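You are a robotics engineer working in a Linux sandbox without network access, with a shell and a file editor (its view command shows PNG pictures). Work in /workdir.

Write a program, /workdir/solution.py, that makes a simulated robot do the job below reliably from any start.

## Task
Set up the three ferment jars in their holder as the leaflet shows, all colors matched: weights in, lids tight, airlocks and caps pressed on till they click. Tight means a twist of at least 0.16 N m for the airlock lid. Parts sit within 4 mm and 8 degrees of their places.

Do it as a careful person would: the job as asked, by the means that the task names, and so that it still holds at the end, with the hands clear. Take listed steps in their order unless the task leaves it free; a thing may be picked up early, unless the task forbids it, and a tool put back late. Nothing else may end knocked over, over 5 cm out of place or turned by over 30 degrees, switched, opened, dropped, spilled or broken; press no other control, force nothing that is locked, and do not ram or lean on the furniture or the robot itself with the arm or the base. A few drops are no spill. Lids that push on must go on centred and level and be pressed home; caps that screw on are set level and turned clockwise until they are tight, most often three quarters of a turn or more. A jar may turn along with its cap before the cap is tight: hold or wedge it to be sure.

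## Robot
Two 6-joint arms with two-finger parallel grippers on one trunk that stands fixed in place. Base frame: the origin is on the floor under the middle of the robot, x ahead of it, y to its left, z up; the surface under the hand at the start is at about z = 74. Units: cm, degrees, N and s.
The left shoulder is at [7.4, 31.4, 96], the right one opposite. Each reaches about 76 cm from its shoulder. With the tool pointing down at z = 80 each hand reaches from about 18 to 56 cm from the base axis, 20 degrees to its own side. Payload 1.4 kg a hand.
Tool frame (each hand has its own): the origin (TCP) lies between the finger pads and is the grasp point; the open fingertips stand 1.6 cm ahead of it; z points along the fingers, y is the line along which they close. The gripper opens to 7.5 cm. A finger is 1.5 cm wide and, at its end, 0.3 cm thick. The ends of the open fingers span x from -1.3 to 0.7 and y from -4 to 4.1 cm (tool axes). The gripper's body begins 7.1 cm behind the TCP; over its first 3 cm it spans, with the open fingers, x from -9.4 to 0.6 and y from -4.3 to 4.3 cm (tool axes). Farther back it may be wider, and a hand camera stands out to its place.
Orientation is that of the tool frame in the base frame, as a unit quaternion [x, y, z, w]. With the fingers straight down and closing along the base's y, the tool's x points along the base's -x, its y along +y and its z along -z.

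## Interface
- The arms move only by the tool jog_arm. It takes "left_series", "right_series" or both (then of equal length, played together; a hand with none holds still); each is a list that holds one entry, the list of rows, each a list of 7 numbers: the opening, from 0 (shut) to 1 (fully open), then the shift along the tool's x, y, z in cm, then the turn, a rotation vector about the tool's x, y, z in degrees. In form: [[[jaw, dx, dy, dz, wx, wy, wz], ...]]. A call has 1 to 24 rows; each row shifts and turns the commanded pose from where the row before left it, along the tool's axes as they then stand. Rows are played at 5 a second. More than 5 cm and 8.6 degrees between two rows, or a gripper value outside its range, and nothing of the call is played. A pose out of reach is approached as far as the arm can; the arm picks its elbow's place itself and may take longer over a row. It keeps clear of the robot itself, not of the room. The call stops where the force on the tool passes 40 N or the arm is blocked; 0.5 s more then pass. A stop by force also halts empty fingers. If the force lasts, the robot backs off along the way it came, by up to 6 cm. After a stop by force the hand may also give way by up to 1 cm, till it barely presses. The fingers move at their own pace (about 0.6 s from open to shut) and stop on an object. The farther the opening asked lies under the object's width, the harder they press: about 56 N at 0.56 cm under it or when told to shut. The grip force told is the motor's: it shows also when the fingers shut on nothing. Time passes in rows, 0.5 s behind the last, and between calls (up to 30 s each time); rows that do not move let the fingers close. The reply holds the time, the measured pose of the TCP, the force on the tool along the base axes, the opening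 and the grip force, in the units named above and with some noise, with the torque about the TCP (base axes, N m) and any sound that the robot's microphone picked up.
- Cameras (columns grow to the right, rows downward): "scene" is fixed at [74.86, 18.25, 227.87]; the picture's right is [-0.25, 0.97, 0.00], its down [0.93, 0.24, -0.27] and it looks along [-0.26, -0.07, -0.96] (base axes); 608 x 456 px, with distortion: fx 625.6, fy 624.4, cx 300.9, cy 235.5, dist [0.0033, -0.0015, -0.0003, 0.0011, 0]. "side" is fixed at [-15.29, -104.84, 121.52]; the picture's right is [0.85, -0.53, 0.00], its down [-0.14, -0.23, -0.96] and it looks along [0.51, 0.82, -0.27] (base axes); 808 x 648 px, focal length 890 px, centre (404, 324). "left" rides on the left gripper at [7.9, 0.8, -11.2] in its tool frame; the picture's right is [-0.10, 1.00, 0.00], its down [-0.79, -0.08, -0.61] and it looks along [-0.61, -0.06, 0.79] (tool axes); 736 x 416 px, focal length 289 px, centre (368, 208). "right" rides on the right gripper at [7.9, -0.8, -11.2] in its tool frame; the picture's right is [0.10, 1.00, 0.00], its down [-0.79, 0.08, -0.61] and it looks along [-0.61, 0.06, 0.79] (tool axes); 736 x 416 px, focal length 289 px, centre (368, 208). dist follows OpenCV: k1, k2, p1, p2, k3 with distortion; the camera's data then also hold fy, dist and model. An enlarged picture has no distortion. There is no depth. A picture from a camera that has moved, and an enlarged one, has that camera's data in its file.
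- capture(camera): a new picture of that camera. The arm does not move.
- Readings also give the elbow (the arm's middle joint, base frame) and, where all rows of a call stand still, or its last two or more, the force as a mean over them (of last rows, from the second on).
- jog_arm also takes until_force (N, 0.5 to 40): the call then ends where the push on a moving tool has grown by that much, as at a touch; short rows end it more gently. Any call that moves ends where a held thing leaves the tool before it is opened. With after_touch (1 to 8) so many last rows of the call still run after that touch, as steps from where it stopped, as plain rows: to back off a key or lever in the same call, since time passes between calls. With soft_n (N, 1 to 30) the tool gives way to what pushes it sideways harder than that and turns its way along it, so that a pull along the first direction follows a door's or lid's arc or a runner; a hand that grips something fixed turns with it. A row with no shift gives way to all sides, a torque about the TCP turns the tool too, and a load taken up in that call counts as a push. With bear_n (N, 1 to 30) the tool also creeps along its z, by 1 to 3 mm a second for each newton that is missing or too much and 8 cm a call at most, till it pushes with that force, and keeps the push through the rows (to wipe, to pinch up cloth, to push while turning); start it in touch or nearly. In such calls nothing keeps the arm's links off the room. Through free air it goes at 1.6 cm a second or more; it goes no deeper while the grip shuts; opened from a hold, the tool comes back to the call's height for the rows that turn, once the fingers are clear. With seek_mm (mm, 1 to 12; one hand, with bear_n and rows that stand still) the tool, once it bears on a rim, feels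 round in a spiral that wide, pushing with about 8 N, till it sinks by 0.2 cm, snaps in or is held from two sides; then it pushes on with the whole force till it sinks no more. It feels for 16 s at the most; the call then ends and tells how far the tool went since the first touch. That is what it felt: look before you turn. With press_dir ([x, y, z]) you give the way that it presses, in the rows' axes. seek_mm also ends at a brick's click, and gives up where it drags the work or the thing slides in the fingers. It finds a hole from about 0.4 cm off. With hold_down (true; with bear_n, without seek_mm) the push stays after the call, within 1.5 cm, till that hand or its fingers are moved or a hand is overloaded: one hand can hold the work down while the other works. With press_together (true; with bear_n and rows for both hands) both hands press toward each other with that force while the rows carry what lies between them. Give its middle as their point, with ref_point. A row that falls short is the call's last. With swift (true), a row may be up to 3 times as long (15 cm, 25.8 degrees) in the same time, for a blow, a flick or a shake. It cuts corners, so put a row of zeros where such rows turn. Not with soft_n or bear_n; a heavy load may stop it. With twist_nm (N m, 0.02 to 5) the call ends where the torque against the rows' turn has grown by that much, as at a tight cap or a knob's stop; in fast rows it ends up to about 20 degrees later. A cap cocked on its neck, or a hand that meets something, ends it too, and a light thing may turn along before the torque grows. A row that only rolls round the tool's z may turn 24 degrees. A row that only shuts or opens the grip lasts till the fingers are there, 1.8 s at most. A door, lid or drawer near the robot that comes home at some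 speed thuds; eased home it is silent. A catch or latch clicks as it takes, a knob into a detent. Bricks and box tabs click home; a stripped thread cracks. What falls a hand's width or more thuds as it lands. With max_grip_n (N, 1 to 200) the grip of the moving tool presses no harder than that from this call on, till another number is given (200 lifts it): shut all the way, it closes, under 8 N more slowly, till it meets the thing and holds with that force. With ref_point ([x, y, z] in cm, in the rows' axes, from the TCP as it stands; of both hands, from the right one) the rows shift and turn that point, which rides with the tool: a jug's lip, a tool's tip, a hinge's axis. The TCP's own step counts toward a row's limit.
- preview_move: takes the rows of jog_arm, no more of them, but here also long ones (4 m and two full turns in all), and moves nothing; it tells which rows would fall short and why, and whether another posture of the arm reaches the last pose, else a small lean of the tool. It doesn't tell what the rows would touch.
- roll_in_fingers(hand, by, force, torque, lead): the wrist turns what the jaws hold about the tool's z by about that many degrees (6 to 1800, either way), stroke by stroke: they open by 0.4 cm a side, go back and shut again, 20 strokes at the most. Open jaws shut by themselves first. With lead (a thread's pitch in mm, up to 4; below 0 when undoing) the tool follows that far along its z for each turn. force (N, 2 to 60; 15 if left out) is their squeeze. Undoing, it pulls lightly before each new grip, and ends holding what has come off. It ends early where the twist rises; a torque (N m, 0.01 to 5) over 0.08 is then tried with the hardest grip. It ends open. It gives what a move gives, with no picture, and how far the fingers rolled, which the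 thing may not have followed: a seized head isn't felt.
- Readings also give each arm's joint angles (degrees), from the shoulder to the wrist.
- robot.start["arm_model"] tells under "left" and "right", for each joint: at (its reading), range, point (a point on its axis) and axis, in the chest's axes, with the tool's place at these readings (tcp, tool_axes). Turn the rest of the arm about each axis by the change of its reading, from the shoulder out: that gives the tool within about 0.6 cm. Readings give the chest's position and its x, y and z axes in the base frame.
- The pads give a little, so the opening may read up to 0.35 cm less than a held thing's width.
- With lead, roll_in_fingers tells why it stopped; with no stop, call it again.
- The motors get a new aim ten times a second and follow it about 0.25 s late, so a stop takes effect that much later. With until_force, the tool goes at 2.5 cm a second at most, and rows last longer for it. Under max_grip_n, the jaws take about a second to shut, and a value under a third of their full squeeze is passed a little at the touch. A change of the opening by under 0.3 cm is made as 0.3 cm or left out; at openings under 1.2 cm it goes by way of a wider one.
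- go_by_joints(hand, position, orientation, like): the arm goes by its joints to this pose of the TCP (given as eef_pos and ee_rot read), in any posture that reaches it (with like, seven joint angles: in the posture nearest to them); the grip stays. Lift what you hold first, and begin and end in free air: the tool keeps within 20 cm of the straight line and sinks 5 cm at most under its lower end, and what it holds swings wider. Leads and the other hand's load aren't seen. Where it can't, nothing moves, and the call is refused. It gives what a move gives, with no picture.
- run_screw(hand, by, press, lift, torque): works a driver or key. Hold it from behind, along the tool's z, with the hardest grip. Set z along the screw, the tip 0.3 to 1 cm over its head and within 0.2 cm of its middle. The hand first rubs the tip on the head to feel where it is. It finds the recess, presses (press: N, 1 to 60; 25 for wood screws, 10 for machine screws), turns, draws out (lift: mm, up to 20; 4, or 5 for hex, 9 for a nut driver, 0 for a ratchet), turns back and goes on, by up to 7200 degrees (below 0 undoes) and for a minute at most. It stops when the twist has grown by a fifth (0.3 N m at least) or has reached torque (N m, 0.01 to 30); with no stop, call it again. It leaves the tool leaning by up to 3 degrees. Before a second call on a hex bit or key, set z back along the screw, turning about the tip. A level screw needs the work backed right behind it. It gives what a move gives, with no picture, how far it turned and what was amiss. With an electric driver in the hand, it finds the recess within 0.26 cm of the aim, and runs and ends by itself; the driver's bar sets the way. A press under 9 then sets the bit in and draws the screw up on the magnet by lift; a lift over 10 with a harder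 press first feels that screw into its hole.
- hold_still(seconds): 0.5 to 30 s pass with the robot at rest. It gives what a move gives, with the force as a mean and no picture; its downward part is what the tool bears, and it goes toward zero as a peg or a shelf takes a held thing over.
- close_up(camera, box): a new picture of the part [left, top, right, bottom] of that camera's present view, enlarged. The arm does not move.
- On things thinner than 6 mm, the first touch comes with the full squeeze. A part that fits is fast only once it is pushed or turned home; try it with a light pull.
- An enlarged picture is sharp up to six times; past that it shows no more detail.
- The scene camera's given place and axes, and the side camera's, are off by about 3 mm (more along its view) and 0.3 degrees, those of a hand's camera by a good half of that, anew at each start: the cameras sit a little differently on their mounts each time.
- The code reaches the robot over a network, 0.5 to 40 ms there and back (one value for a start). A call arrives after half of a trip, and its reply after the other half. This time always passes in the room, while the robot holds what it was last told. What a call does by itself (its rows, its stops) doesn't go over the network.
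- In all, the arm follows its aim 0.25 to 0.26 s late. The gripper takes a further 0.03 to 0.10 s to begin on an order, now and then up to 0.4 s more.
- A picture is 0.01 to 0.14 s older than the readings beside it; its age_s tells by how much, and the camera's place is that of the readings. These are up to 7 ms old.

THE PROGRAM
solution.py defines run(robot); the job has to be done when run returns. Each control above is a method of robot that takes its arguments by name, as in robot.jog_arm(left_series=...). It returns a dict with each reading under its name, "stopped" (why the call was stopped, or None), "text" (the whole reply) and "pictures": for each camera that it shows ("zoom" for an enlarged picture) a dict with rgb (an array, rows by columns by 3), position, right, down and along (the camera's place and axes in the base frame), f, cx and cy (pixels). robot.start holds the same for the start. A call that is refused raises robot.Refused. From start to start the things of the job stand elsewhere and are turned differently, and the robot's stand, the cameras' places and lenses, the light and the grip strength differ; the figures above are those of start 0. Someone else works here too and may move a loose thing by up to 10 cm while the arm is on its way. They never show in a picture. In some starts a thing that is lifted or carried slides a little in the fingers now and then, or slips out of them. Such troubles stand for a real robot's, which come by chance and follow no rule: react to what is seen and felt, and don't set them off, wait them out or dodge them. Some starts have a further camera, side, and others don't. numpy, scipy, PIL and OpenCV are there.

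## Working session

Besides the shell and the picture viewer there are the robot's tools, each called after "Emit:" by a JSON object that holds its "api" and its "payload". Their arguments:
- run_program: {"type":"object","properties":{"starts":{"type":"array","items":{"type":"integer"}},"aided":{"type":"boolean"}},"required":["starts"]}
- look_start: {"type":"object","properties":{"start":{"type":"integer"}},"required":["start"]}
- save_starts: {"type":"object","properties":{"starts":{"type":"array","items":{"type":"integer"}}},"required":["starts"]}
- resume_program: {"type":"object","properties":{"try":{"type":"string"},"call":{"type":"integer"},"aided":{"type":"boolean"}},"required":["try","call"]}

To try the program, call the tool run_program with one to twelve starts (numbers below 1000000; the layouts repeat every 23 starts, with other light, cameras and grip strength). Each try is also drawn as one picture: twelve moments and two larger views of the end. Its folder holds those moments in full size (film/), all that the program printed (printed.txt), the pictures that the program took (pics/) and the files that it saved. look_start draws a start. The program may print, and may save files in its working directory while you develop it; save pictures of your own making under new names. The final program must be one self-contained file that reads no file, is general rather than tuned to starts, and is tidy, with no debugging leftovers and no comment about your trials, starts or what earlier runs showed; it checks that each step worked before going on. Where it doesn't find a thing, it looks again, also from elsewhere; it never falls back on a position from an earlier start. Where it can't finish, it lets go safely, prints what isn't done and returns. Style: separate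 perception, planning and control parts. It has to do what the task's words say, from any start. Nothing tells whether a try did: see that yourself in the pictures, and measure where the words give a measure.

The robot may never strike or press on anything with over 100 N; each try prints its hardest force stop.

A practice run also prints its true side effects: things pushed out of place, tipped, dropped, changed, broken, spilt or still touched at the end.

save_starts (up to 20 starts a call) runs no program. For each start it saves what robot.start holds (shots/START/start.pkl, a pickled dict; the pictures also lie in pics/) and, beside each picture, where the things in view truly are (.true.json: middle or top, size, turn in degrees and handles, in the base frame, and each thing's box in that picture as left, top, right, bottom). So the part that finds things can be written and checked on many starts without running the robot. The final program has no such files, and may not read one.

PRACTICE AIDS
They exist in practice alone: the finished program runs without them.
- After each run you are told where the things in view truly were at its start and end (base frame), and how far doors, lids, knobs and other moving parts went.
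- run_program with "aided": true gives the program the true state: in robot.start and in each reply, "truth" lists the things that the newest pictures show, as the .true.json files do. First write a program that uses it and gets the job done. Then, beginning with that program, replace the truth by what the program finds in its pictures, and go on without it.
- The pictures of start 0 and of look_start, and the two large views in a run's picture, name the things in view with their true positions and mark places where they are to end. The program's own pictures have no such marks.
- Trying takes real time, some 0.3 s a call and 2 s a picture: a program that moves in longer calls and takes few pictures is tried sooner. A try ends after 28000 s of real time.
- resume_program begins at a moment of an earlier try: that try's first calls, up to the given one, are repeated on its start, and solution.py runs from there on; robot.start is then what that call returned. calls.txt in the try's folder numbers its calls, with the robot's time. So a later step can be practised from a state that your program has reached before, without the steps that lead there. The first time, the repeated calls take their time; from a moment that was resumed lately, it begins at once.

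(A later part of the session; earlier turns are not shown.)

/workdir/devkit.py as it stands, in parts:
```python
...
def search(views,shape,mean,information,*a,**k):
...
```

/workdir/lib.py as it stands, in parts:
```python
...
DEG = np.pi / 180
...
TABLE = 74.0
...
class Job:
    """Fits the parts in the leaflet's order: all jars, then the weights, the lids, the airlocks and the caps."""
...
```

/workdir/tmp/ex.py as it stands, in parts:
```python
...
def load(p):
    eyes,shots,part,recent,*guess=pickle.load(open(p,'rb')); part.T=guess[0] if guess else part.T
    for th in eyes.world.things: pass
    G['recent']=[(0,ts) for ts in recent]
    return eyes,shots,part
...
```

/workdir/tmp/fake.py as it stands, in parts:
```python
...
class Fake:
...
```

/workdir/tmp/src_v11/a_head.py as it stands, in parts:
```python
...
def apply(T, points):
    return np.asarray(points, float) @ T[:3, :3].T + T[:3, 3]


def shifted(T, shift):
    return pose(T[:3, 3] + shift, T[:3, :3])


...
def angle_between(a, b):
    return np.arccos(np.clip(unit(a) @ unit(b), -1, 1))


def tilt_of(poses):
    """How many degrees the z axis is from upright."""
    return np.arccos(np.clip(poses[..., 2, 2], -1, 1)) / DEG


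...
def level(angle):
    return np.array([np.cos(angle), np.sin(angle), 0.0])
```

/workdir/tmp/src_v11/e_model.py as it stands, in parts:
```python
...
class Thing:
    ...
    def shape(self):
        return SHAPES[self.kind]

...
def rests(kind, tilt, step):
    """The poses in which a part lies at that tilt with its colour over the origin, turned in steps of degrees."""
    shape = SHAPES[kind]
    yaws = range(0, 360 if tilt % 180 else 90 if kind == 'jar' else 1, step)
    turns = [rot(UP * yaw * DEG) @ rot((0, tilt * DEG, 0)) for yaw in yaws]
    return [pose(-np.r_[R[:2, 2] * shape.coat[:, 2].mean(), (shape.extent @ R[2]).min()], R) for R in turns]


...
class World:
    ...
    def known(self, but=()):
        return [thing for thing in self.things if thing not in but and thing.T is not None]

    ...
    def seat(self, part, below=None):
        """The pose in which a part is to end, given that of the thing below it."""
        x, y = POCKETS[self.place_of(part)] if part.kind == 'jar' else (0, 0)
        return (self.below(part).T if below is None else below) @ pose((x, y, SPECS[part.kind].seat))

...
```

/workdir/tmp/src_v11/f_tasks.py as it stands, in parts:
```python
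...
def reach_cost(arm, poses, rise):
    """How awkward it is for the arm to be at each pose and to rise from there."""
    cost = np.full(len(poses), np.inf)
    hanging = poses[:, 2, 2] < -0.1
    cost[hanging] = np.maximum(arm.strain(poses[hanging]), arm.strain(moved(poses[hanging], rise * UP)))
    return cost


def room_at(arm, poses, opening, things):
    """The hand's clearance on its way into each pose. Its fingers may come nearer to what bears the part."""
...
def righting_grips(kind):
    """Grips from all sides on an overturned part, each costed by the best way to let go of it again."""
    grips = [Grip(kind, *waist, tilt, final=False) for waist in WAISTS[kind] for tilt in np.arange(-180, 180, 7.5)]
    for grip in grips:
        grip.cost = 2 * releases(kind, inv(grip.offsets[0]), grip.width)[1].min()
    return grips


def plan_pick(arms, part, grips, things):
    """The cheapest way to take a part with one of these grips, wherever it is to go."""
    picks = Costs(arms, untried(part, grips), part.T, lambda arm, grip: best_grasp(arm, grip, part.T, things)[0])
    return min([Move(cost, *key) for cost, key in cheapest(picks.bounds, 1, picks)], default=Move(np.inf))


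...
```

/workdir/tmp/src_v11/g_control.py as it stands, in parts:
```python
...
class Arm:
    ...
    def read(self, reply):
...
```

View /workdir/runs/033_start174/film.png

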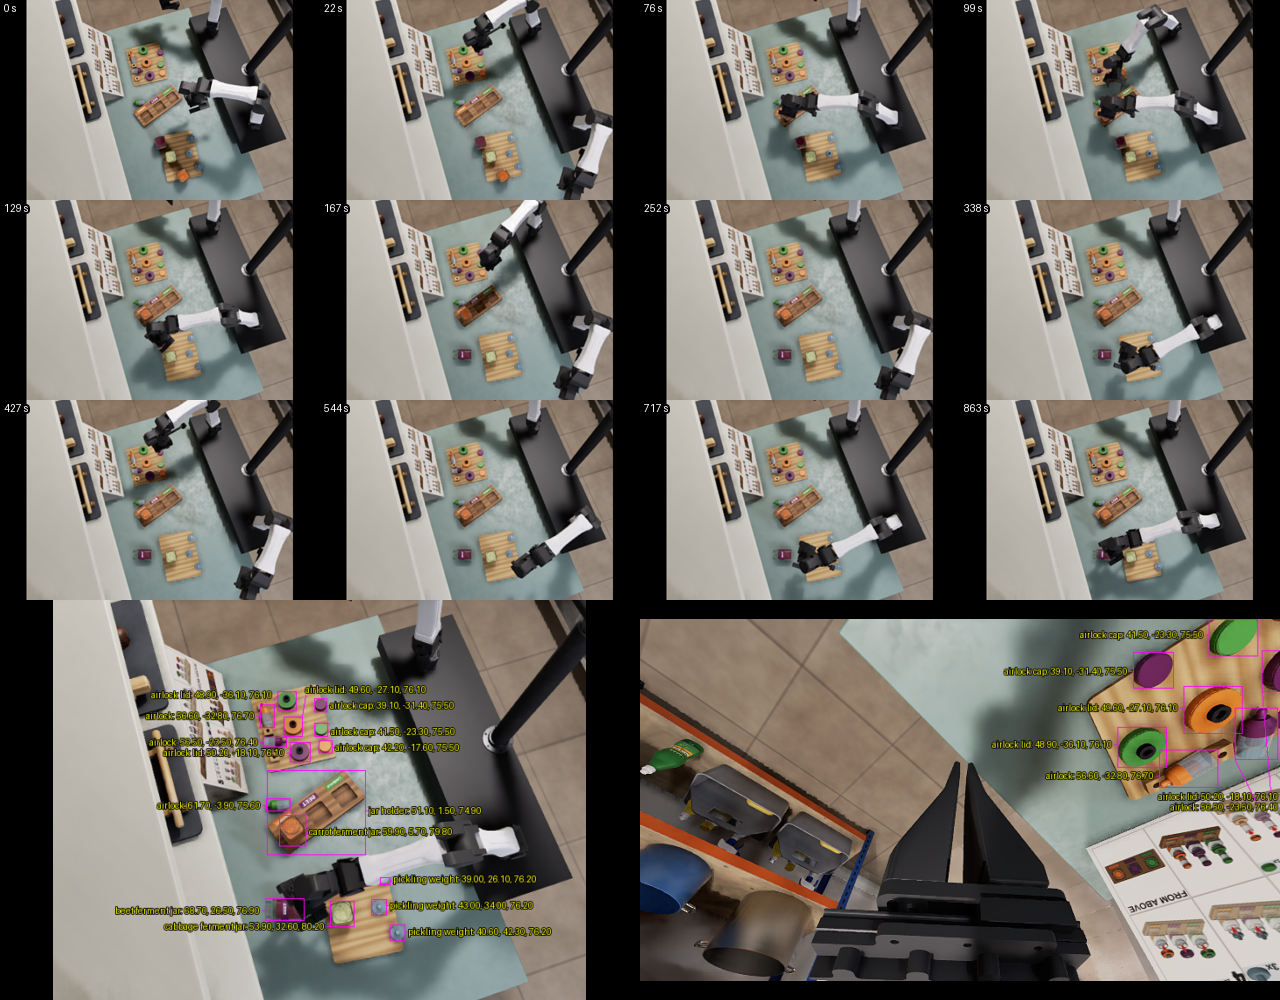

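```bash
cd /workdir && cp tmp/solution_v11.py solution.py; cat src/f_tasks.py
```

```text
# ======================================================================================
# Planning: which hand takes a part, how, and whether it sets it down on the way
# ======================================================================================

PINCH = np.array([0.1, 0.0, 1.0])       # the point between the pads that comes onto a part's axis
REGRASP_COST = 1.5


def way_out(poses):
    """The direction in which the hand leaves a grasp: up, and back along its fingers."""
    y, z = poses[..., :3, 1], poses[..., :3, 2]
    return unit(UP - y * y[..., 2:] - z)


def standoff(arm, T):
    """The pose from which the hand looks at what it grasps at T: as far back as it gets with ease."""
    backs = np.array([4.5, 3.5, 2.5, 1.5, 0.8])
    poses = np.array([shifted(T, back * way_out(T)) for back in backs])
    return poses[np.argmin(arm.strain(poses) - backs)]


def spins(kind):
    """The turns about its axis that leave a part as it was."""
    return np.array([pose(rotation=rot(UP * a * DEG)) for a in range(0, 360, 90 if kind == 'jar' else 10)])


class Grip:
    """One way to hold a part: offsets are the hand's poses in the part's frame, all round its axis."""

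    def __init__(self, kind, height, width, tilt, turn=0, cost=0.0, final=True, deeper=0.0):
        R = hand_rotation(turn * DEG, tilt * DEG)
        self.offsets = spins(kind) @ pose(height * UP - R @ (PINCH - deeper * UP), R)
        self.height, self.width, self.tilt, self.final = height, width, tilt, final
        self.cost = cost + 0.4 * (min(abs(tilt - 10), 70) / 45) ** 2


GRIPS = {
    'jar': [Grip('jar', 9.8, 5.15, tilt, turn) for tilt in range(0, 50, 7) for turn in range(0, 90, 15)],
    'weight': [Grip('weight', 2.45, 1.3, tilt) for tilt in range(0, 56, 5)],
    'lid': [Grip('lid', 1.05, 5.76, tilt) for tilt in range(0, 56, 5)],
    'cap': [Grip('cap', 1.0, 3.9, tilt) for tilt in range(0, 61, 5)],
    'airlock': [Grip('airlock', height, width, tilt, 0, cost, height > 2)
                for height, width, cost in ((5.6, 3.2, 0), (4.4, 3.2, 0.1), (3.1, 3.2, 0.3), (0.6, 1.0, 0.8))
                for tilt in np.r_[0:82:7.5, 90:150:15, -135:-44:15]],
}
TURNING_GRIPS = [Grip('lid', 0.85, 5.76, tilt, deeper=0.3) for tilt in range(0, 66, 5)]
WAISTS = {'jar': ((5.2, 5.8), (7.2, 5.8)), 'weight': ((0.6, 4.2),), 'lid': ((0.8, 5.76),), 'cap': ((0.55, 3.9),)}


def untried(part, grips):
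    return [grip for grip in grips if grip not in part.tried] or grips


def reach_cost(arm, poses, rise):
    """How awkward it is for the arm to be at each pose and to rise from there."""
    cost = np.full(len(poses), np.inf)
    hanging = poses[:, 2, 2] < -0.1
    cost[hanging] = np.maximum(arm.strain(poses[hanging]), arm.strain(moved(poses[hanging], rise * UP)))
    return cost


def room_at(arm, poses, opening, things):
    """The hand's clearance on its way into each pose. Its fingers may come nearer to what bears the part."""
    way = np.concatenate([moved(poses, back * way_out(poses)) for back in (0, 1.5, 4)])
    bearing = [thing for thing in things if thing.kind in BOARD_SIZES
               or np.linalg.norm(thing.T[:2, 3] - apply(poses[0], PINCH)[:2]) < 1]
    room = [clearance(way, HAND_POINTS.fingers_at(opening), bearing) + 0.5,
            clearance(way, HAND_POINTS.body, bearing) - 0.6,
            clearance(way, HAND_POINTS.at(opening), [thing for thing in things if thing not in bearing], False),
            clearance(arm.chain.wrists(way), WRIST_POINTS, things) - 0.6]
    return np.reshape(room, (12, -1)).min(0)


def crowding_cost(arm, poses, opening, things):
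    """What each pose costs for the little room that the hand has there, and for things in its camera's view."""
    room, view = room_at(arm, poses, opening, things), clearance(poses, SIGHT_LINE, things, False)
    return np.where(room > -0.4, 3 * np.maximum(0, 0.8 - room) ** 2, np.inf) + 2 * np.clip(0.3 - view, 0, 1.2)


def best_pose(arm, poses, opening, things, rise):
    """The cost of the easiest of these hand poses, and that pose."""
    cost = reach_cost(arm, poses, rise)
    order = np.argsort(cost)[:(cost < 5).sum()]
    best = (np.inf, None)
    for some in np.split(order, [3, 9]):
        if len(some) and cost[some[0]] < best[0] - 0.05:
            total = cost[some] + crowding_cost(arm, poses[some], opening, things)
            best = min(best, (total.min(), poses[some[total.argmin()]]), key=first)
    return best


def best_grasp(arm, grip, T, things):
    return best_pose(arm, T @ grip.offsets, grip.width + 1.2, things, 2.5)


def best_release(arm, kind, offsets, width, seat, things):
    """The same for letting go at a seat, with the height from which a weight drops the last bit."""
    best = (np.inf, None, 0)
    for drop in (0.1, 0.45, 0.8, 1.2) if kind == 'weight' else (0,):
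        if drop < best[0]:
            cost, T = best_pose(arm, shifted(seat, drop * UP) @ offsets, width + 0.8, things,
                                SPECS[kind].travel + 1.5 - drop)
            best = min(best, (cost + drop, T, drop), key=first)
    return best


def widest_opening(arm, T, width, things):
    openings = np.minimum(width + np.array([2.4, 2.0, 1.6, 1.2, 0.9]), 7.45)
    return max(openings, key=lambda opening: min(room_at(arm, T[None], opening, things)[0], (opening - width) / 2))


class Costs:
    """What each arm and grip costs with a part at T: bounds from reach alone, the rest only when asked for."""

    def __init__(self, arms, grips, T, exact):
        poses = T @ np.concatenate([grip.offsets for grip in grips])
        self.bounds = {(arm, grip): grip.cost / 2 + cost.min() for arm in arms
                       for grip, cost in zip(grips, np.split(reach_cost(arm, poses, 2.5), len(grips)))}
        self.of = functools.cache(lambda key: key[1].cost / 2 + exact(*key))


def cheapest(keys, count, *costs):
    """The keys with the lowest sum of these costs, each with that sum."""
    found = []
    for bound, key in sorted(((sum(c.bounds.get(key, np.inf) for c in costs), key) for key in keys), key=first):
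        if bound >= (found[-1][0] - 0.05 if len(found) == count else np.inf):
            break
        found = sorted(found + [(sum(c.of(key) for c in costs), key)], key=first)[:count]
    return [(cost, key) for cost, key in found if np.isfinite(cost)]


def free_places(things):
    """Places on the bare table where a part may lie between two grasps, each with the cost of its being crowded."""
    grid = table_grid((24, -35), (49, 50), TABLE, 5.0).reshape(-1, 3)
    ring = np.vstack([outline(0.3, radius, count=16) for radius in (1, 3.2, 5.5)])
    room = clearance(np.array([pose(place) for place in grid]), ring, things, False)
    return grid[room > 0.5], 0.2 * (2 - room[room > 0.5])


def free_spots(part, things):
    """The poses in which a part may lie at those places, with the same costs."""
    places, crowding = free_places(things)
    ways = rests(part.kind, SPECS[part.kind].tilts[0], 30)
    return np.array([shifted(T, place) for place in places for T in ways]), np.repeat(crowding, len(ways))


class Move(NamedTuple):
    """An arm takes a part with a grip, to its seat or else to a spot on the table."""
    cost: float
    arm: object = None
    grip: Grip = None
    spot: np.ndarray = None


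def leg_costs(arms, costs, spots):
    """The likeliest arms and grips for one leg, and what each costs when that leg ends at each spot."""
    keys, totals = [], [np.full(len(spots), np.inf)]
    for arm, steep in itertools.product(arms, range(-1, 2)):
        own = [key for key in costs.bounds if key[0] is arm and np.clip(key[1].tilt // 60, -1, 1) == steep]
        for cost, (arm, grip) in cheapest(own, 3, costs):
            poses = spots[:, None] @ grip.offsets
            room = (poses[:12, :, 2, :3] @ HAND_POINTS.at(grip.width + 1.2).T).min(-1) + poses[:12, :, 2, 3] - TABLE
            room = np.resize(room, poses.shape[:2])
            there = np.where(room > 0.1, 3 * np.maximum(0, 0.3 - room) ** 2, np.inf)
            there[room > 0.1] += reach_cost(arm, poses[room > 0.1], 0)
            keys.append((arm, grip))
            totals.insert(-1, cost + grip.cost / 2 + there.min(1))
    return keys, np.array(totals)


def plan_move(arms, part, seat, things, rough=False):
    """The next move for a part: straight to its seat, or by way of the table for a better grasp."""
    grips = untried(part, GRIPS[part.kind])
    picks = Costs(arms, grips, part.T, lambda arm, grip: best_grasp(arm, grip, part.T, things)[0])
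    places = Costs(arms, [grip for grip in grips if grip.final], seat,
                   lambda arm, grip: best_release(arm, part.kind, grip.offsets, grip.width, seat, things)[0])
    best = min([Move(cost, *key) for cost, key in cheapest(picks.bounds, 1, picks, places)], default=Move(np.inf))
    if best.cost < REGRASP_COST:
        return best
    detour = REGRASP_COST + sum(min(cheapest(c.bounds, 1, c), default=[np.inf])[0] for c in (picks, places))
    if rough or best.cost <= detour:
        return best._replace(cost=min(best.cost, detour))
    spots, crowding = free_spots(part, things)
    extra = REGRASP_COST + crowding + 0.01 * np.linalg.norm(spots[:, :2, 3] - (part.T[:2, 3] + seat[:2, 3]) / 2, axis=1)
    (takers, there), (bringers, onward) = leg_costs(arms, picks, spots), leg_costs(arms, places, spots)
    totals = there.min(0) + onward.min(0) + extra
    for i in np.argsort(totals)[:60]:
        if totals[i] >= best.cost - 0.05:
            break
        legs = (takers[there[:, i].argmin()], bringers[onward[:, i].argmin()])
        cost = picks.of(legs[0]) + places.of(legs[1]) + extra[i]
        cost += sum(grip.cost / 2 + best_grasp(arm, grip, spots[i], things)[0] for arm, grip in legs)
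        best = min(best, Move(cost, *legs[0], spots[i]), key=first)
    return best


def plan_next(arms, world, parts):
    """Of these parts, the one to fit next: that which the others would hinder the most if they went first."""
    def urgency(part):
        now = plan_move(arms, part, world.seat(part), world.known([part]), True).cost
        others = [Thing(other.kind, T=world.seat(other)) for other in parts if other is not part]
        later = plan_move(arms, part, world.seat(part), world.known(parts) + others, True).cost
        distance = min(np.linalg.norm((world.seat(part)[:3, 3] - arm.chain.points[0])[:2]) for arm in arms)
        return min(later, 20) - min(now, 25) + 0.02 * distance

    return parts[0] if len(parts) == 1 else max(parts, key=urgency)


def releases(kind, local, width):
    """The hand's poses over the origin for letting go of a part that it holds that way, tilted by more and more.

    Each comes with a cost: for how far from the usual the part will come to lie, and for how far it falls.
    """
    spec, shape, swings = SPECS[kind], SHAPES[kind], np.arange(-36, 80, 2)
    hands = np.array([pose(rotation=hand_rotation(0, swing * DEG)) for swing in swings])
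    parts = hands @ local
    lowest = np.min([(parts[:, 2, :3] @ shape.extent.T).min(1) + parts[:, 2, 3],
                     (hands[:, 2, :3] @ HAND_POINTS.fingers_at(width + 1.2).T).min(1) - 0.7,
                     (hands[:, 2, :3] @ HAND_POINTS.body.T).min(1) - 1.3], axis=0)
    costs = (swings / 65) ** 4
    for i, (T, tilt) in enumerate(zip(parts, tilt_of(parts))):
        usual, *others = spec.tilts
        end = (usual if abs(tilt - usual) <= spec.tipping
               else min([other for other in others if other > tilt - 3] or others[-1:]))
        fall = apply(T, shape.middle)[2] - lowest[i] - apply(rests(kind, end, 360)[0], shape.middle)[2]
        costs[i] += (abs(end - usual) / 25 + abs(tilt - end) / 60 + abs(tilt - usual) / 100
                     + max(fall, 0) * (0.4 + spec.weight))
    return moved(hands, -lowest[:, None] * UP), costs


@functools.cache
def righting_grips(kind):
    """Grips from all sides on an overturned part, each costed by the best way to let go of it again."""
    grips = [Grip(kind, *waist, tilt, final=False) for waist in WAISTS[kind] for tilt in np.arange(-180, 180, 7.5)]
    for grip in grips:
        grip.cost = 2 * releases(kind, inv(grip.offsets[0]), grip.width)[1].min()
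    return grips


def plan_pick(arms, part, grips, things):
    """The cheapest way to take a part with one of these grips, wherever it is to go."""
    picks = Costs(arms, untried(part, grips), part.T, lambda arm, grip: best_grasp(arm, grip, part.T, things)[0])
    return min([Move(cost, *key) for cost, key in cheapest(picks.bounds, 1, picks)], default=Move(np.inf))


def plan_clearing(arms, world, part):
    """The way to take a part now, if those that are fitted before it would hem it in; else None."""
    earlier = [other for kind in world.KINDS[:world.KINDS.index(part.kind)] for other in world.parts[kind]]
    fitted = [Thing(other.kind, T=world.final_pose(other)) for other in earlier]
    if part.upset or all(np.linalg.norm(other.T[:2, 3] - part.T[:2, 3]) > 18 for other in fitted):
        return None
    now, later = (plan_pick(arms, part, GRIPS[part.kind], things)
                  for things in (world.known([part]), world.known([part, *earlier]) + fitted))
    return now if later.cost > now.cost + 1.2 else None


def plan_set_down(arm, things):
    """The pose in which the arm best leaves what it holds on the table, handy for the next grasp; or None."""
    part = arm.held
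    hands, costs = releases(part.kind, part.local, arm.grip.width)
    places, crowding = free_places(things)
    outward = (places - arm.chain.points[0]) * (1, 1, 0)
    handy = (crowding + 0.02 * np.linalg.norm(places - part.T[:3, 3], axis=1)
             + ((np.linalg.norm(outward, axis=1) - 33) / 15) ** 2)
    poses, totals = [], []
    for i, yaw in itertools.product(np.argsort(costs)[:16], range(0, 360, 30)):
        poses.append(moved(np.tile(turned(hands[i], UP * yaw * DEG, np.zeros(3)), (len(places), 1, 1)), places))
        axis = (poses[-1][0] @ part.local)[:3, 2]
        totals.append(costs[i] + handy + 0.5 * (unit(outward) @ axis) ** 2 + reach_cost(arm, poses[-1], 2.5))
    poses, totals = np.concatenate(poses), np.concatenate(totals)
    best = (np.inf, None)
    for i in np.argsort(totals)[:500]:
        if totals[i] < best[0] - 0.05:
            cost = totals[i] + crowding_cost(arm, poses[i:i + 1], arm.grip.width + 1.2, things)[0]
            best = min(best, (cost, poses[i] @ part.local), key=first)
    return best[1]


class Hold(NamedTuple):
    """An arm takes hold of a seated part with its hand at T, and can turn it by arc from there."""
    cost: float
    arm: object = None
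    grip: Grip = None
    T: np.ndarray = None
    arc: float = 0.0


def plan_press(arms, part, things):
    """The hold from which a seated part can be pressed the hardest."""
    holds = [Hold(np.inf)]
    for arm, grip in itertools.product(arms, untried(part, GRIPS[part.kind])):
        cost, T = best_grasp(arm, grip, part.T, things) if grip.final else (np.inf, None)
        if np.isfinite(cost):
            holds.append(Hold(cost + grip.cost + 200 / min(arm.hardest_push(T), 45), arm, grip, T))
    return min(holds, key=first)


def plan_turn(arms, lid, things):
    """The hold from which a seated lid can be turned the farthest with ease, up to half a turn."""
    holds, points = [Hold(np.inf)], HAND_POINTS.at(7.3)
    for arm, grip in itertools.product(arms, untried(lid, TURNING_GRIPS)):
        poses = (lid.T @ grip.offsets)[::-1]
        q = arm.joints_for(poses)
        strain = np.maximum(arm.chain.strain(q), arm.strain(moved(poses, 1.5 * UP)))
        free = strain < 2.0
        if free.any():
            free[free] = np.minimum(clearance(poses[free], points, things),
                                    clearance(arm.chain.wrists(poses[free]), WRIST_POINTS, things) - 0.8) > 0.15
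        onward = free & np.roll(free, -1) & (np.abs(np.roll(q, -1, axis=0) - q).max(1) < 0.6)
        for start in np.flatnonzero(onward):
            for steps in range(1, np.argmin(np.r_[np.roll(onward, -start)[:18], False]) + 1):
                cost = 30 / steps + strain[start] + np.roll(strain, -start)[:steps + 1].max() / 2 + grip.cost
                holds.append(Hold(cost, arm, grip, poses[start], steps * 10 * DEG))
    return min(holds, key=first)


def plan_lookouts(spotter, arm, points, things, eye, elevations):
    """Poses, the best first, for a free hand to see these points past the other arm from another side than eye."""
    target = points.mean(0)
    own = unit(eye - target)
    poses, costs = [], []
    choices = itertools.product(range(0, 360, 12), elevations, (27, 32, 39, 47), (12, 30, 48))
    for azimuth, elevation, distance, slant in choices:
        ray = np.cos(elevation * DEG) * level(azimuth * DEG) + np.sin(elevation * DEG) * UP
        R = hand_rotation((azimuth + 180) * DEG, (90 - elevation - slant) * DEG)
        poses.append(pose(target + distance * ray - R @ spotter.mount[:3, 3], R))
        costs.append(3 * (ray @ own) ** 2 + 0.03 * distance + 0.015 * elevation)
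    costs = np.array(costs) + spotter.strain(np.array(poses))
    blockers, best = [(thing.shape, thing.T) for thing in [*things, arm]], []
    for i in np.argsort(costs):
        if costs[i] >= min(best[-1][0] if len(best) == 4 else 5, 5):
            break
        T = poses[i]
        apart = room_to_robot(spotter, spotter.joints_for(T), arm)
        if apart > 0.5 and arm_clearance(spotter, T[None], HAND_POINTS.at(spotter.OPEN), things)[0] >= 1.6:
            view = View(spotter.lens, T @ spotter.mount, blockers + [(gripper_shape(spotter.OPEN), T)])
            hidden = 1 - view.shows(points, 10, 0.4).mean()
            best = sorted(best + [(costs[i] + 4 * hidden + 0.1 * max(0, 5 - apart), T)], key=first)[:4]
    return [T for _, T in best]
```

```bash
cd /workdir && cat tmp/fake2.py | head -70; sed -n 1,60p tmp/fake.py; grep -v "look " runs/033_start174/dev.txt | head -20; grep "look " runs/033_start174/dev.txt | sed -n '30,60p' | cut -c1-150
```

```text
"""Dry run of righting on the kinematic stand-in."""
import sys; A=sys.argv[1:]; sys.argv=sys.argv[:1]
exec(open('/workdir/tmp/fake.py').read())
lib.colour_lead=lambda *a:1
for s in A:
    R=Fake(); job=R.job=Job(R); w=job.world
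    for t,P in zip(w.things,pickle.load(open(f'/workdir/tmp/world{s}.pkl','rb'))): t.T=P
    def lower(arm,goal,f=job.skills.lower): f(arm,goal); arm.line(goal); return 0
    job.skills.lower=lower
    rng=np.random.default_rng(int(s.rstrip('t')))
    def lose(self,fallen=False):
        t=tilt_of(self.T); sp=SPECS[self.kind]; end=0 if t<sp.tipping else min(sp.tilts[1:],key=lambda o:abs(o-t))
        self.T=shifted(min(rests(self.kind,end,5),key=lambda T:angle_between(T[:3,2],self.T[:3,2])),np.r_[self.T[:2,3],TABLE])
    Thing.lose=lose
    def ex(self,shots,part,guess): lose(part); part.upset=False; print('   examined',[s.camera.name for s in shots])
    Eyes.examine=ex
    for kind,tilt in (('jar',90),('jar',90),('lid',180),('lid',152),('cap',180),('cap',90),('weight',130)):
        part=w.parts[kind][1]; keep=part.T; part.tried.clear(); t0=time.time()
        places,_=free_places(w.known([part])); ways=rests(kind,tilt,15)
        part.T=shifted(ways[rng.integers(len(ways))],places[rng.integers(len(places))]+(rng.uniform(0,6),0,0)); out=[f'{kind} {tilt} at {part.T[:2,3].round()} axis {part.T[:2,2].round(1)}']
        part.upset=True
        for _ in range(5):
            if part.upset: job.skills.examine(part)
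            if not part.overturned: break
            try: job.advance(part); out.append('%.0f@%s'%(tilt_of(part.T),part.T[:2,3].round()))
            except Trouble as t:
                out.append(str(t))
                for a in job.arms:
                    if a.held: job.skills.release(a)
        print(s,*out,'%.0fs'%(time.time()-t0),flush=True); part.T=keep
"""Dry run on a kinematic stand-in with perfect perception: finds crashes in the control flow."""
import sys,pickle; sys.path.insert(0,'/workdir')
import lib
from lib import *
start=pickle.load(open('/workdir/shots/0/start.pkl','rb'))
class Fake:
    def __init__(s): s.start=start; s.job=None; s.n=0; s.tw=0; s.rows=0; s.calls=0; s.pics=0
    def reply(s,**k):
        r=dict(start); r.update(stopped=None,heard=None,text=''); r.update(k)
        for a in s.job.arms:
            q=a.aim-a.give(UP*a.load)
            q=q-np.clip(q-a.motors,-0.8*a.FRICTION+a.PLAY,0.8*a.FRICTION-a.PLAY)
            if k.get('stopped'): q=a.motors
            T=a.chain.forward(q); j=np.zeros(7); j[a.chain.real]=q/DEG
            r[a.name+'_joint angles']=j; r[a.name+'_eef_pos']=T[:3,3]; r[a.name+'_ee_rot']=Rotation.from_matrix(T[:3,:3]).as_quat()
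            w=a.opening
            if w==0:
                f=sys._getframe(2)
                while f and 'grip' not in f.f_locals: f=f.f_back
                w=(f.f_locals['grip'] if f else a.grip).width
            r[a.name+'_width']=w
        return r
    def jog_arm(s,**k):
        s.calls+=1
        for n in('left','right'):
            for row in k.get(n+'_series',[[]])[0]:
                s.rows+=1; assert np.isfinite(row).all() and np.linalg.norm(row[1:4])<5 and np.linalg.norm(row[4:])<8.6,row
        if 'twist_nm' in k:
            s.tw+=1
            if s.tw%8 in(5,6,7,0): return s.reply(stopped='the torque grew')
        return s.reply(heard='snap' if sys._getframe(2).f_code.co_name=='push' else None)
    Refused=KeyError
    def go_by_joints(s,**k): s.calls+=1; s.rows+=1; return s.reply()
    def capture(s,camera,box=None):
        s.pics+=1; p=dict(start['pictures'][camera])
        for a in s.job.arms:
            if a.name==camera:
                C=a.chain.forward(a.motors)@a.mount; p.update(position=C[:3,3],right=C[:3,0],down=C[:3,1],along=C[:3,2])
        return dict(pictures={camera:p,'zoom':p})
    close_up=capture
lib.search_pose=lambda views,shape,mean,*a,**k: Fit(mean,np.eye(6),.6,50,0)
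lib.colour_lead=lambda *a:1
Eyes.forget_moved=lambda s,x: []
_pr=lib.plan_route
def pr(arm,other,goal,points,things):
    r=_pr(arm,other,goal,points,things)
    if r is None:
        f=sys._getframe(2); print('  NOROUTE',arm.name,f.f_code.co_name,f.f_locals.get('part'),np.round(arm.q/DEG),np.round(arm.joints_for(goal)/DEG))
    return r
_ps=Skills.post_spotter
def ps(self,arm,part):
    _ps(self,arm,part)
    if not self.spotter: print('  NOSPOTTER',part)
Skills.post_spotter=ps
lib.plan_route=pr
_pt=lib.plan_turn
def pt(*a):
    h=_pt(*a); print('  turn',h.arm.name,h.grip.tilt,round(h.arc/DEG),'J3 %.0f'%(h.arm.joints_for(h.T)[2]/DEG),end=';'); return h
lib.plan_turn=pt
import time
[96 139s] ODD jog_arm {'stopped': 'stopped in row 6 (left hand): the held thing left the tool; the commanded pose is now the measured one', 'stopped in row 6 (left hand)': 'the held thing left the tool; the commanded pose is now the measured one'}
```

```bash
cd /workdir && sed -n 1,150p src/f_plan.py
```

```text
# ======================================================================================
# Planning: kinematics, clearance and routes
# ======================================================================================

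class Chain:
    """The kinematics of one arm as its readings have it. Joint angles may come in batches."""

    USEFUL = ([-180, -180, 22, -180, 25, -180], [180, 180, 165, 180, 155, 180])     # keeps clear of singular postures

    def __init__(self, model, chest):
        real = [i for i, (low, high) in enumerate(model['range']) if high > low]
        self.real = real
        self.low, self.high = np.radians(np.clip(np.array(model['range'])[real].T, *self.USEFUL))
        self.points = np.array(model['point'])[real] + chest
        self.axes = unit(np.array(model['axis'])[real])
        u, _, vt = np.linalg.svd(np.array(model['tool_axes']).T)
        self.tool = pose(np.array(model['tcp']) + chest, u @ vt)
        self.tool, self.points, axes = self.frames(-np.radians(model['at'])[real])
        self.axes, self.tool[:3, :3] = np.round(axes), np.round(self.tool[:3, :3])
        self.wrist = np.array([self.points[5, 0], self.points[0, 1], self.points[5, 2]])
        self.points[4:] = self.wrist

    def frames(self, q):
        """The tool's pose, and a point and the axis of each joint."""
        q = np.asarray(q, float)
        T = np.broadcast_to(np.eye(4), q.shape[:-1] + (4, 4))
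        points, axes = [], []
        for i, (point, axis) in enumerate(zip(self.points, self.axes)):
            points.append(T[..., :3, :3] @ point + T[..., :3, 3])
            axes.append(T[..., :3, :3] @ axis)
            K, angle = np.cross(np.eye(3), axis), q[..., i, None, None]
            turn = np.zeros_like(T) + np.eye(4)
            turn[..., :3, :3] += np.sin(angle) * K + (1 - np.cos(angle)) * K @ K
            turn[..., :3, 3] = point - turn[..., :3, :3] @ point
            T = T @ turn
        return T @ self.tool, np.stack(points, -2), np.stack(axes, -2)

    def forward(self, q):
        return self.frames(q)[0]

    def outline(self, q):
        """Some points on the hand, and some along each link from the base on."""
        T, joints, _ = self.frames(q)
        links = np.linspace(joints[..., :4, :], joints[..., 1:5, :], 6, axis=-2)
        hand = HAND_POINTS.sparse @ np.swapaxes(T[..., :3, :3], -1, -2) + T[..., None, :3, 3]
        return hand, links.reshape(*joints.shape[:-2], -1, 3)

    def wrists(self, poses):
        """For each pose of the tool, that of the wrist's bracket: z along it, x towards the motor that stands out."""
        centre = poses[:, :3, :3] @ apply(inv(self.tool), self.wrist) + poses[:, :3, 3]
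        side, z = unit(np.cross(centre - self.points[0], UP)), poses[:, :3, 2]
        along = unit(z - side * (z * side).sum(1, keepdims=True))
        wrists = poses.copy()
        wrists[:, :3] = np.stack([np.cross(side, along), side, along, centre], -1)
        return wrists

    def jacobian(self, q, point=None):
        T, points, axes = self.frames(q)
        return np.c_[np.cross(axes, (T[:3, 3] if point is None else point) - points), axes].T

    def inverse(self, T):
        """The joint angles with the elbow up; not-a-number where the arm is too short."""
        base, shoulder, elbow, forearm = self.points[:4]
        wrist = T[..., :3, :3] @ apply(inv(self.tool), self.wrist) + T[..., :3, 3] - base
        bearing = np.arctan2(wrist[..., 1], wrist[..., 0])
        z = T[..., :3, 2]
        ahead = z[..., 0] * np.cos(bearing) + z[..., 1] * np.sin(bearing)
        aside = z[..., 1] * np.cos(bearing) - z[..., 0] * np.sin(bearing)
        pitch = np.arctan2(ahead, z[..., 2]) % (2 * np.pi)

        def flat(v):
            return v[2] + 1j * v[0]

        goal = (wrist[..., 2] + 1j * np.hypot(wrist[..., 0], wrist[..., 1]) - flat(shoulder - base)
                - flat(self.wrist - forearm) * np.exp(1j * pitch))
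        upper, lower = flat(elbow - shoulder), flat(forearm - elbow)
        cosine = (np.abs(goal) ** 2 - abs(upper) ** 2 - abs(lower) ** 2) / (2 * abs(upper * lower))
        with np.errstate(invalid='ignore'):
            bend = np.arccos(cosine) - np.angle(lower / upper)
            lean = np.angle(goal / (upper + lower * np.exp(1j * bend)))
        q = np.stack([bearing * self.axes[0, 2], lean, bend, pitch - lean - bend,
                      np.arccos(np.clip(aside * self.tool[1, 2], -1, 1)), 0 * bearing], -1)
        rest = np.swapaxes(self.forward(q)[..., :3, :3], -1, -2) @ T[..., :3, :3]
        q[..., 5] = np.arctan2(rest[..., 1, 0], rest[..., 0, 0]) * (self.axes[5] @ self.tool[:3, 2])
        return q

    def strain(self, q):
        """How awkward a posture is: 0 at ease, growing near the joints' ends and the arm's full stretch."""
        room = np.minimum(q - self.low, self.high - q) / DEG
        comfort = np.array([20, 20, 45, 12, 35, 25])
        with np.errstate(invalid='ignore'):
            cost = (np.maximum(0, 1 - room / comfort) ** 2 * [1, 1, 3, 1, 1, 1]).sum(-1)
            return np.where((room > 1.5).all(-1), cost, np.inf)


def hand_rotation(yaw, tilt, lean=0.0):
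    """Fingers down with the camera behind them; tilt swings them ahead, lean to their left (radians)."""
    return rot(UP * yaw) @ rot((lean, 0, 0)) @ rot((0, -tilt, 0)) @ np.diag([-1.0, 1, -1])


class HandPoints:
    """Points all over the hand in its tool frame, to measure its clearance."""

    def __init__(self):
        hulls = gripper_shape(0).hulls
        finger = np.vstack([surface_points(hulls[2], 0.7), hulls[2].points, surface_points(hulls[3], 1.5)])
        self.fingers = np.vstack([finger, finger * (1, -1, 1)])
        self.sides = np.repeat([[0, 0.5, 0], [0, -0.5, 0]], len(finger), axis=0)
        camera = Convex(box((6.7, -2.1, -13.2), (9.7, 2.1, -10.2)))
        stick = Convex(box((-1.5, -1.2, -12.2), (6.7, 1.2, -11.2)))
        wrist = box((-7.5, -3, -27), (-1.5, 3, -23.5))
        self.body = np.vstack([surface_points(hulls[4], 2.0), surface_points(hulls[5], 3.0),
                               surface_points(camera, 1.3), surface_points(stick, 2.0), wrist])
        wide = self.at(7.5)
        self.sparse = wide[np.unique(np.round(wide / 4) @ (1, 1e3, 1e6), return_index=True)[1]]

    def fingers_at(self, width):
        return self.fingers + self.sides * width

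    def at(self, width):
        return np.vstack([self.fingers_at(width), self.body])


HAND_POINTS = HandPoints()
WRIST_POINTS = np.vstack(
    [outline(x, radius, count=10)[:, ::-1] for x, radius in ((3.5, 3.1), (6.3, 3.1), (9.2, 3.1), (9.2, 1.2))]
    + [outline(y, 4, count=10)[:, [0, 2, 1]] - 7.4 * UP for y in (-3, 0, 3)] + [box((4, -2, -6), (6, 2, -4))])
SIGHT_LINE = np.linspace((7, 0, -10), (1.5, 0, -1.5), 8)       # from the hand's camera towards the fingertips
PLATFORM = Shape()      # what the arms stand on, with the room that the robot keeps round it
PLATFORM.solid(box((-15, -49, 60), (19.3, 49, 92.8)))


def room_to_robot(arm, q, other):
    """For each posture, the room to the other arm and to its own upper arm, beyond what the robot insists on."""
    def gap(a, b):
        return np.linalg.norm(a[..., :, None, :] - b[..., None, :, :], axis=-1).min((-1, -2))

    (hand, links), (other_hand, other_links) = arm.chain.outline(q), other.chain.outline(other.q)
    return np.min([gap(hand, other_hand) - 6.5, gap(hand, other_links) - 8, gap(links, other_hand) - 8,
                   gap(links, other_links) - 10, gap(hand, links[..., :12, :]) - 8.5], axis=0)


def clearance(poses, points, things, table=True):
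    """For each pose, the least distance (up to 2) from the points, carried at that pose, to the things."""
    world = poses[:, :3, :3] @ points.T + poses[:, :3, 3:]
    low, high = world.min(2), world.max(2)
    least = np.minimum(2.0, low[:, 2] - TABLE if table else np.full(len(poses), 2.0))
    for shape, T in [(PLATFORM, np.eye(4))] + [(thing.shape, thing.T) for thing in things]:
```

```bash
cd /workdir && cat > tmp/case174.py <<'E'
import sys; sys.argv=sys.argv[:1]
exec(open('/workdir/tmp/fake.py').read())
np.set_printoptions(precision=2,suppress=True,linewidth=200)
R=Fake(); job=R.job=Job(R); w=job.world
for t,P in zip(w.things,pickle.load(open('/workdir/tmp/world13t.pkl','rb'))): t.T=P
print([(str(t),t.T[:3,3].round(1)) for t in w.things[:8]])
green,purple,orange=w.parts['jar']
orange.T=w.seat(orange)
ways=rests('jar',90,5)
for yaw in (-18,162):
  T=min(ways,key=lambda T:angle_between(T[:3,2],level(yaw*DEG)))
  purple.T=shifted(T,np.r_[np.array([68.7,26.5])-apply(T,purple.shape.middle)[:2],TABLE])
  for name,things in (('all',w.known([purple])),('no green',w.known([purple,green])),('none',[])):
    m=plan_pick(job.arms,purple,righting_grips('jar'),things); print(yaw,name,m.cost,m.arm and (m.arm.name,m.grip.height,m.grip.tilt))
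  arm=job.arms[0]
  for g in righting_grips('jar'):
    c=reach_cost(arm,purple.T@g.offsets,2.5)
    if np.isfinite(c.min()): P=(purple.T@g.offsets)[c.argmin()][None]; print('  ',g.height,g.tilt,'%.2f %.2f'%(g.cost,c.min()),'tool tilt %.0f'%(180-tilt_of(P)[0]),room_at(arm,P,7,w.known([purple])),room_at(arm,P,7,[]))
E
python tmp/case174.py
```

```text
[('holder', array([51.1,  1.5, 74. ])), ('parts tray', array([ 49.6, -27.1,  72.5])), ('jar tray', array([47.4, 33.8, 72.5])), ('leaflet', array([ 69.1, -33.1,  74. ])), ('green jar', array([53.9, 32.6, 74.8])), ('purple jar', array([56.9, 23.4, 74.8])), ('orange jar', array([50.9, 44.3, 74.8])), ('weight', array([40.6, 42.3, 74.8]))]
-18 all inf None
-18 no green 4.9035127770096905 ('left', 5.2, np.float64(135.0))
-18 none 4.9035127770096905 ('left', 5.2, np.float64(135.0))
   5.2 127.5 9.49 0.77 tool tilt 38 [-2.29] [1.4]
   5.2 135.0 9.76 0.02 tool tilt 45 [-2.66] [1.4]
   5.2 142.5 9.96 0.00 tool tilt 52 [-2.76] [1.4]
   5.2 150.0 11.63 0.00 tool tilt 60 [-2.72] [-0.39]
   5.2 157.5 14.54 0.00 tool tilt 68 [-2.6] [-2.26]
   5.2 165.0 18.34 0.00 tool tilt 75 [-4.05] [-4.05]
   5.2 172.5 22.14 0.00 tool tilt 82 [-5.74] [-5.74]
   7.2 135.0 9.76 0.34 tool tilt 45 [-1.77] [1.4]
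   7.2 142.5 9.96 0.00 tool tilt 52 [-2.55] [1.4]
   7.2 150.0 11.69 0.00 tool tilt 60 [-2.63] [-0.39]
   7.2 157.5 15.51 0.00 tool tilt 68 [-2.78] [-2.26]
   7.2 165.0 18.96 0.00 tool tilt 75 [-4.05] [-4.05]
   7.2 172.5 23.03 0.00 tool tilt 82 [-5.74] [-5.74]
162 all inf None
162 no green 0.38690410169126477 ('left', 5.2, np.float64(-37.5))
162 none 0.38690410169126477 ('left', 5.2, np.float64(-37.5))
   5.2 -52.5 9.37 1.02 tool tilt 38 [-1.9] [1.4]
   5.2 -45.0 9.84 0.05 tool tilt 45 [-2.74] [1.4]
   5.2 -37.5 0.77 0.00 tool tilt 52 [-2.79] [1.4]
   5.2 -30.0 0.09 0.00 tool tilt 60 [-2.73] [-0.39]
   5.2 -22.5 0.22 0.00 tool tilt 68 [-2.68] [-2.26]
   5.2 -15.0 0.40 0.00 tool tilt 75 [-4.05] [-4.05]
   5.2 -7.5 0.20 0.00 tool tilt 82 [-5.74] [-5.74]
   7.2 -60.0 9.09 2.65 tool tilt 30 [-1.4] [1.4]
   7.2 -52.5 9.37 0.22 tool tilt 38 [-1.98] [1.4]
   7.2 -45.0 9.84 0.00 tool tilt 45 [-2.19] [1.4]
   7.2 -37.5 0.77 0.00 tool tilt 52 [-2.73] [1.4]
   7.2 -30.0 0.09 0.00 tool tilt 60 [-2.56] [-0.39]
   7.2 -22.5 0.22 0.00 tool tilt 68 [-2.66] [-2.26]
   7.2 -15.0 0.40 0.00 tool tilt 75 [-4.05] [-4.05]
   7.2 -7.5 0.20 0.00 tool tilt 82 [-5.74] [-5.74]
```

```bash
cd /workdir && grep -h "ODD" runs/033_start17[23]/dev.txt | grep -v "torque" | cut -c1-160 | head; python - <<'E'
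import glob,re
for f in sorted(glob.glob('runs/030_start*/dev.txt')):
    cur=[];out=[]
    for l in open(f):
        m=re.search(r'twist (-?\d+) of (\d+) stiff (\w+)',l)
        if m: cur.append((int(m[1]),m[3]=='True'))
        elif 'confirm' in l and 'lid' in l and cur:
            out.append('%d: '%sum(c[0] for c in cur)+' '.join(str(a)+'*'*b for a,b in cur)); cur=[]
    print(f[14:17],' | '.join(out))
E
sed -n 1,14p src/h_skills.py; grep -n "def loose" -A4 src/e_model.py; grep -n "def known" -A4 src/e_model.py; grep -n "def pick" -A22 src/h_skills.py;  grep -n "def examine" -A22 src/h_skills.py; sed -n '/^class Thing/,/^class World/p' src/e_model.py | sed -n 10,75p
```

```text
172 534: 120 120 120 120 47* 7* | 538: 180 180 166* 12* | 538: 180 180 173* 5*
173 533: 100 100 100 100 100 23* 10* | 536: 140 141 140 109* 6* | 534: 180 180 169* 5*
174 532: 90 90 90 89 90 78* 5* | 535: 120 120 121 120 42* 12* | 534: 180 180 171* 3*
175 531: 110 110 110 110 87* 4* | 532: 180 180 169* 3* | 535: 180 180 170* 5*
176 531: 120 120 120 120 46* 5* | 542: 180 180 179 1* 2* | 544: 180 180 170* 14*
177 533: 130 130 130 130 6* 7* | 534: 180 180 166* 8* | 536: 180 180 165* 11*
178 533: 130 130 130 130 7* 6* | 549: 180 180 179 4* 6* | 537: 180 180 169* 8*
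179 537: 140 140 140 109* 8* | 534: 180 180 166* 8* | 532: 180 180 169* 3*
180 535: 130 130 130 130 9* 6* | 529: 160 160 161 43* 5* | 536: 180 180 169* 7*
181 537: 90 90 90 90 90 78* 9* | 534: 130 130 130 130 9* 5* | 535: 180 180 168* 7*
182 534: 80 80 80 80 80 80 48* 6* | 527: 110 110 110 110 84* 3* | 536: 180 180 170* 6*
191 532: 151 150 150 76* 5* | 533: 180 180 168* 5* | 536: 180 180 167* 9*


# ======================================================================================
# Control: the skills of the hands
# ======================================================================================

SEARCH = ((0, 0), (0, 0), (0.15, 0), (-0.15, 0), (0, 0.15), (0, -0.15))     # where a part is tried, from its seat
TURNING_GRIP, PRESSING_GRIP = 40, 200
SNUG_TWIST, TIGHT_TWIST = 0.15, 0.25    # N m; the task asks for 0.16
THREAD_LENGTH = 530 * DEG               # about the turn that takes a lid from its rest to its seat
SNAPPING = ('airlock', 'cap')
PUSHES = (13, 19, 25, 31)


99:    def loosen(self, thing, shift, turn):
100-        """Allows for the thing having moved by about that much (cm, degrees)."""
101-        i = self.index[thing]
102-        self.covariance[i, i] += np.array([shift, shift, turn * DEG]) ** 2
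103-
--
345:    def loose(self):
346-        return [thing for thing in self.known() if thing.kind in SPECS and thing.base is None]
347-
348-    def fixed_to(self, thing):
349-        return [thing] + [other for other in self.known() if other.base is thing]
319:    def known(self, but=()):
320-        return [thing for thing in self.things if thing not in but and thing.T is not None]
321-
322-    def place_of(self, part):
323-        """The part's place in the row of three."""
169:    def pick(self, arm, part, grip):
170-        spec = SPECS[part.kind]
171-        self.take_hold(arm, part, grip, best_grasp(arm, grip, part.T, self.world.known([part]))[1], spec.squeeze)
172-        arm.bear(spec.weight, 1)
173-        arm.line(shifted(arm.T, 2.3 * UP), 0.8)
174-        self.check_hold(arm)
175-
176-    def check_hold(self, arm):
177-        if not arm.holds():
178-            raise Trouble(f'the {arm.held} has left the hand')
179-
180-    def open_hand(self, arm, opening):
181-        arm.bear(0.0)
182-        if arm.held:
183-            arm.held.attach(self.world.holder if arm.held.seated else None)
184-            arm.held = None
185-        arm.set_opening(min(opening, arm.OPEN))
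186-
187-    def release(self, arm):
188-        """Opens the fingers where they are and draws the hand back."""
189-        self.open_hand(arm, arm.width + 1.3)
190-        self.back_off(arm)
191-
91:    def examine(self, part):
92-        """Looks from above and from two sides at a part that may lie any way."""
93-        guess = part.T
94-        points, middle = apply(guess, part.shape.extent[::5]), apply(guess, part.shape.middle)
95-        around = middle + (0.6 * part.shape.reach + 1) * box((-1, -1, -1), (1, 1, 1))
96-        near, far = sorted(self.arms, key=lambda arm: np.linalg.norm(middle - arm.chain.points[0]))
97-        self.park_free_hands()
98-        shots = [self.eyes.shoot(self.eyes.scene, around, 6)]
99-        for arm in (near, far, near):
100-            if len(shots) < 3 and self.look_out(arm, points, self.world.known([part]), shots[-1].view().eye, (40, 52)):
101-                shots.append(self.eyes.shoot(arm, around, 6))
102-        self.eyes.examine(shots, part, guess)
103-
104-    # ---- taking and letting go
105-
106-    def take_hold(self, arm, part, grip, goal, squeeze):
107-        """Looks at a part from close by, and shuts the fingers on it near this pose of the hand. Gives that pose."""
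108-        part.tried.add(grip)
109-        self.make_room_for(arm)
110-        arm.opening = widest_opening(arm, goal, grip.width, self.world.known([part]))
111-        self.go(arm, standoff(arm, goal))
112-        thought = apply(part.T, part.shape.middle)
113-        if not self.eyes.watch(arm) and part.seated:
        self.tried = set()      # the grips that have been used on it
        self.upset = False      # it has fallen or could not be found, so that it may lie any way
        self.misses = []        # the places at which it got lost

    @property
    def shape(self):
        return SHAPES[self.kind]

    def __str__(self):
        return f'{self.colour} {self.kind}' if self.colour else self.kind

    @property
    def T(self):
        base = np.eye(4) if self.base is None else self.base.T
        return None if base is None or self.local is None else base @ self.local

    @T.setter
    def T(self, T):
        self.local = T if self.base is None else inv(self.base.T) @ T

    def attach(self, base):
        T, self.base = self.T, base
        self.T = T

    def lose(self, fallen=False):
        if self.T is not None:
            self.misses.append(self.T[:3, 3])
            self.upset |= self.overturned
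        self.upset |= fallen or len(self.misses) > 1
        self.base, self.local, self.seated = None, None, False

    @property
    def overturned(self):
        return self.kind != 'airlock' and tilt_of(self.T) > 40


class Calibration:
    """A Kalman filter over the errors of the cameras' poses and the places of the large flat things.

    An arm's errors are offsets of its six joints, of its base and of its tool.
    """

    ARM = np.r_[[1.3 * DEG] * 6, [0.8] * 3, [0.4 * DEG] * 3, [0.2] * 3, [0.4 * DEG] * 3]
    SCENE = np.r_[0.4, 0.4, 0.8, [0.35 * DEG] * 3]
    PLANAR = [0, 1, 5]

    def __init__(self, landmarks):
        deviations = {'left': self.ARM, 'right': self.ARM, 'scene': self.SCENE}
        deviations.update({thing: np.array([1.0, 1.0, 3 * DEG]) for thing in landmarks})
        ends = np.cumsum([len(d) for d in deviations.values()])
        self.index = {key: np.arange(end - len(d), end) for (key, d), end in zip(deviations.items(), ends)}
        self.covariance = np.diag(np.concatenate(list(deviations.values())) ** 2)
        self.errors = {key: np.zeros(len(deviations[key])) for key in ('left', 'right', 'scene')}

    def loosen(self, thing, shift, turn):
        """Allows for the thing having moved by about that much (cm, degrees)."""
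        i = self.index[thing]
        self.covariance[i, i] += np.array([shift, shift, turn * DEG]) ** 2

    def _model(self, shot, thing):
        lever = transport(thing.T[:3, 3] - shot.T[:3, 3])
        H = np.zeros((6, len(self.covariance)))
        H[:, self.index[shot.camera.name]] = -lever @ shot.sensitivity()
        if thing in self.index:
            H[self.PLANAR, self.index[thing]] = 1
        play = spread(0.08, 0.2) if shot.hand else spread(0.03, 0.02)
```

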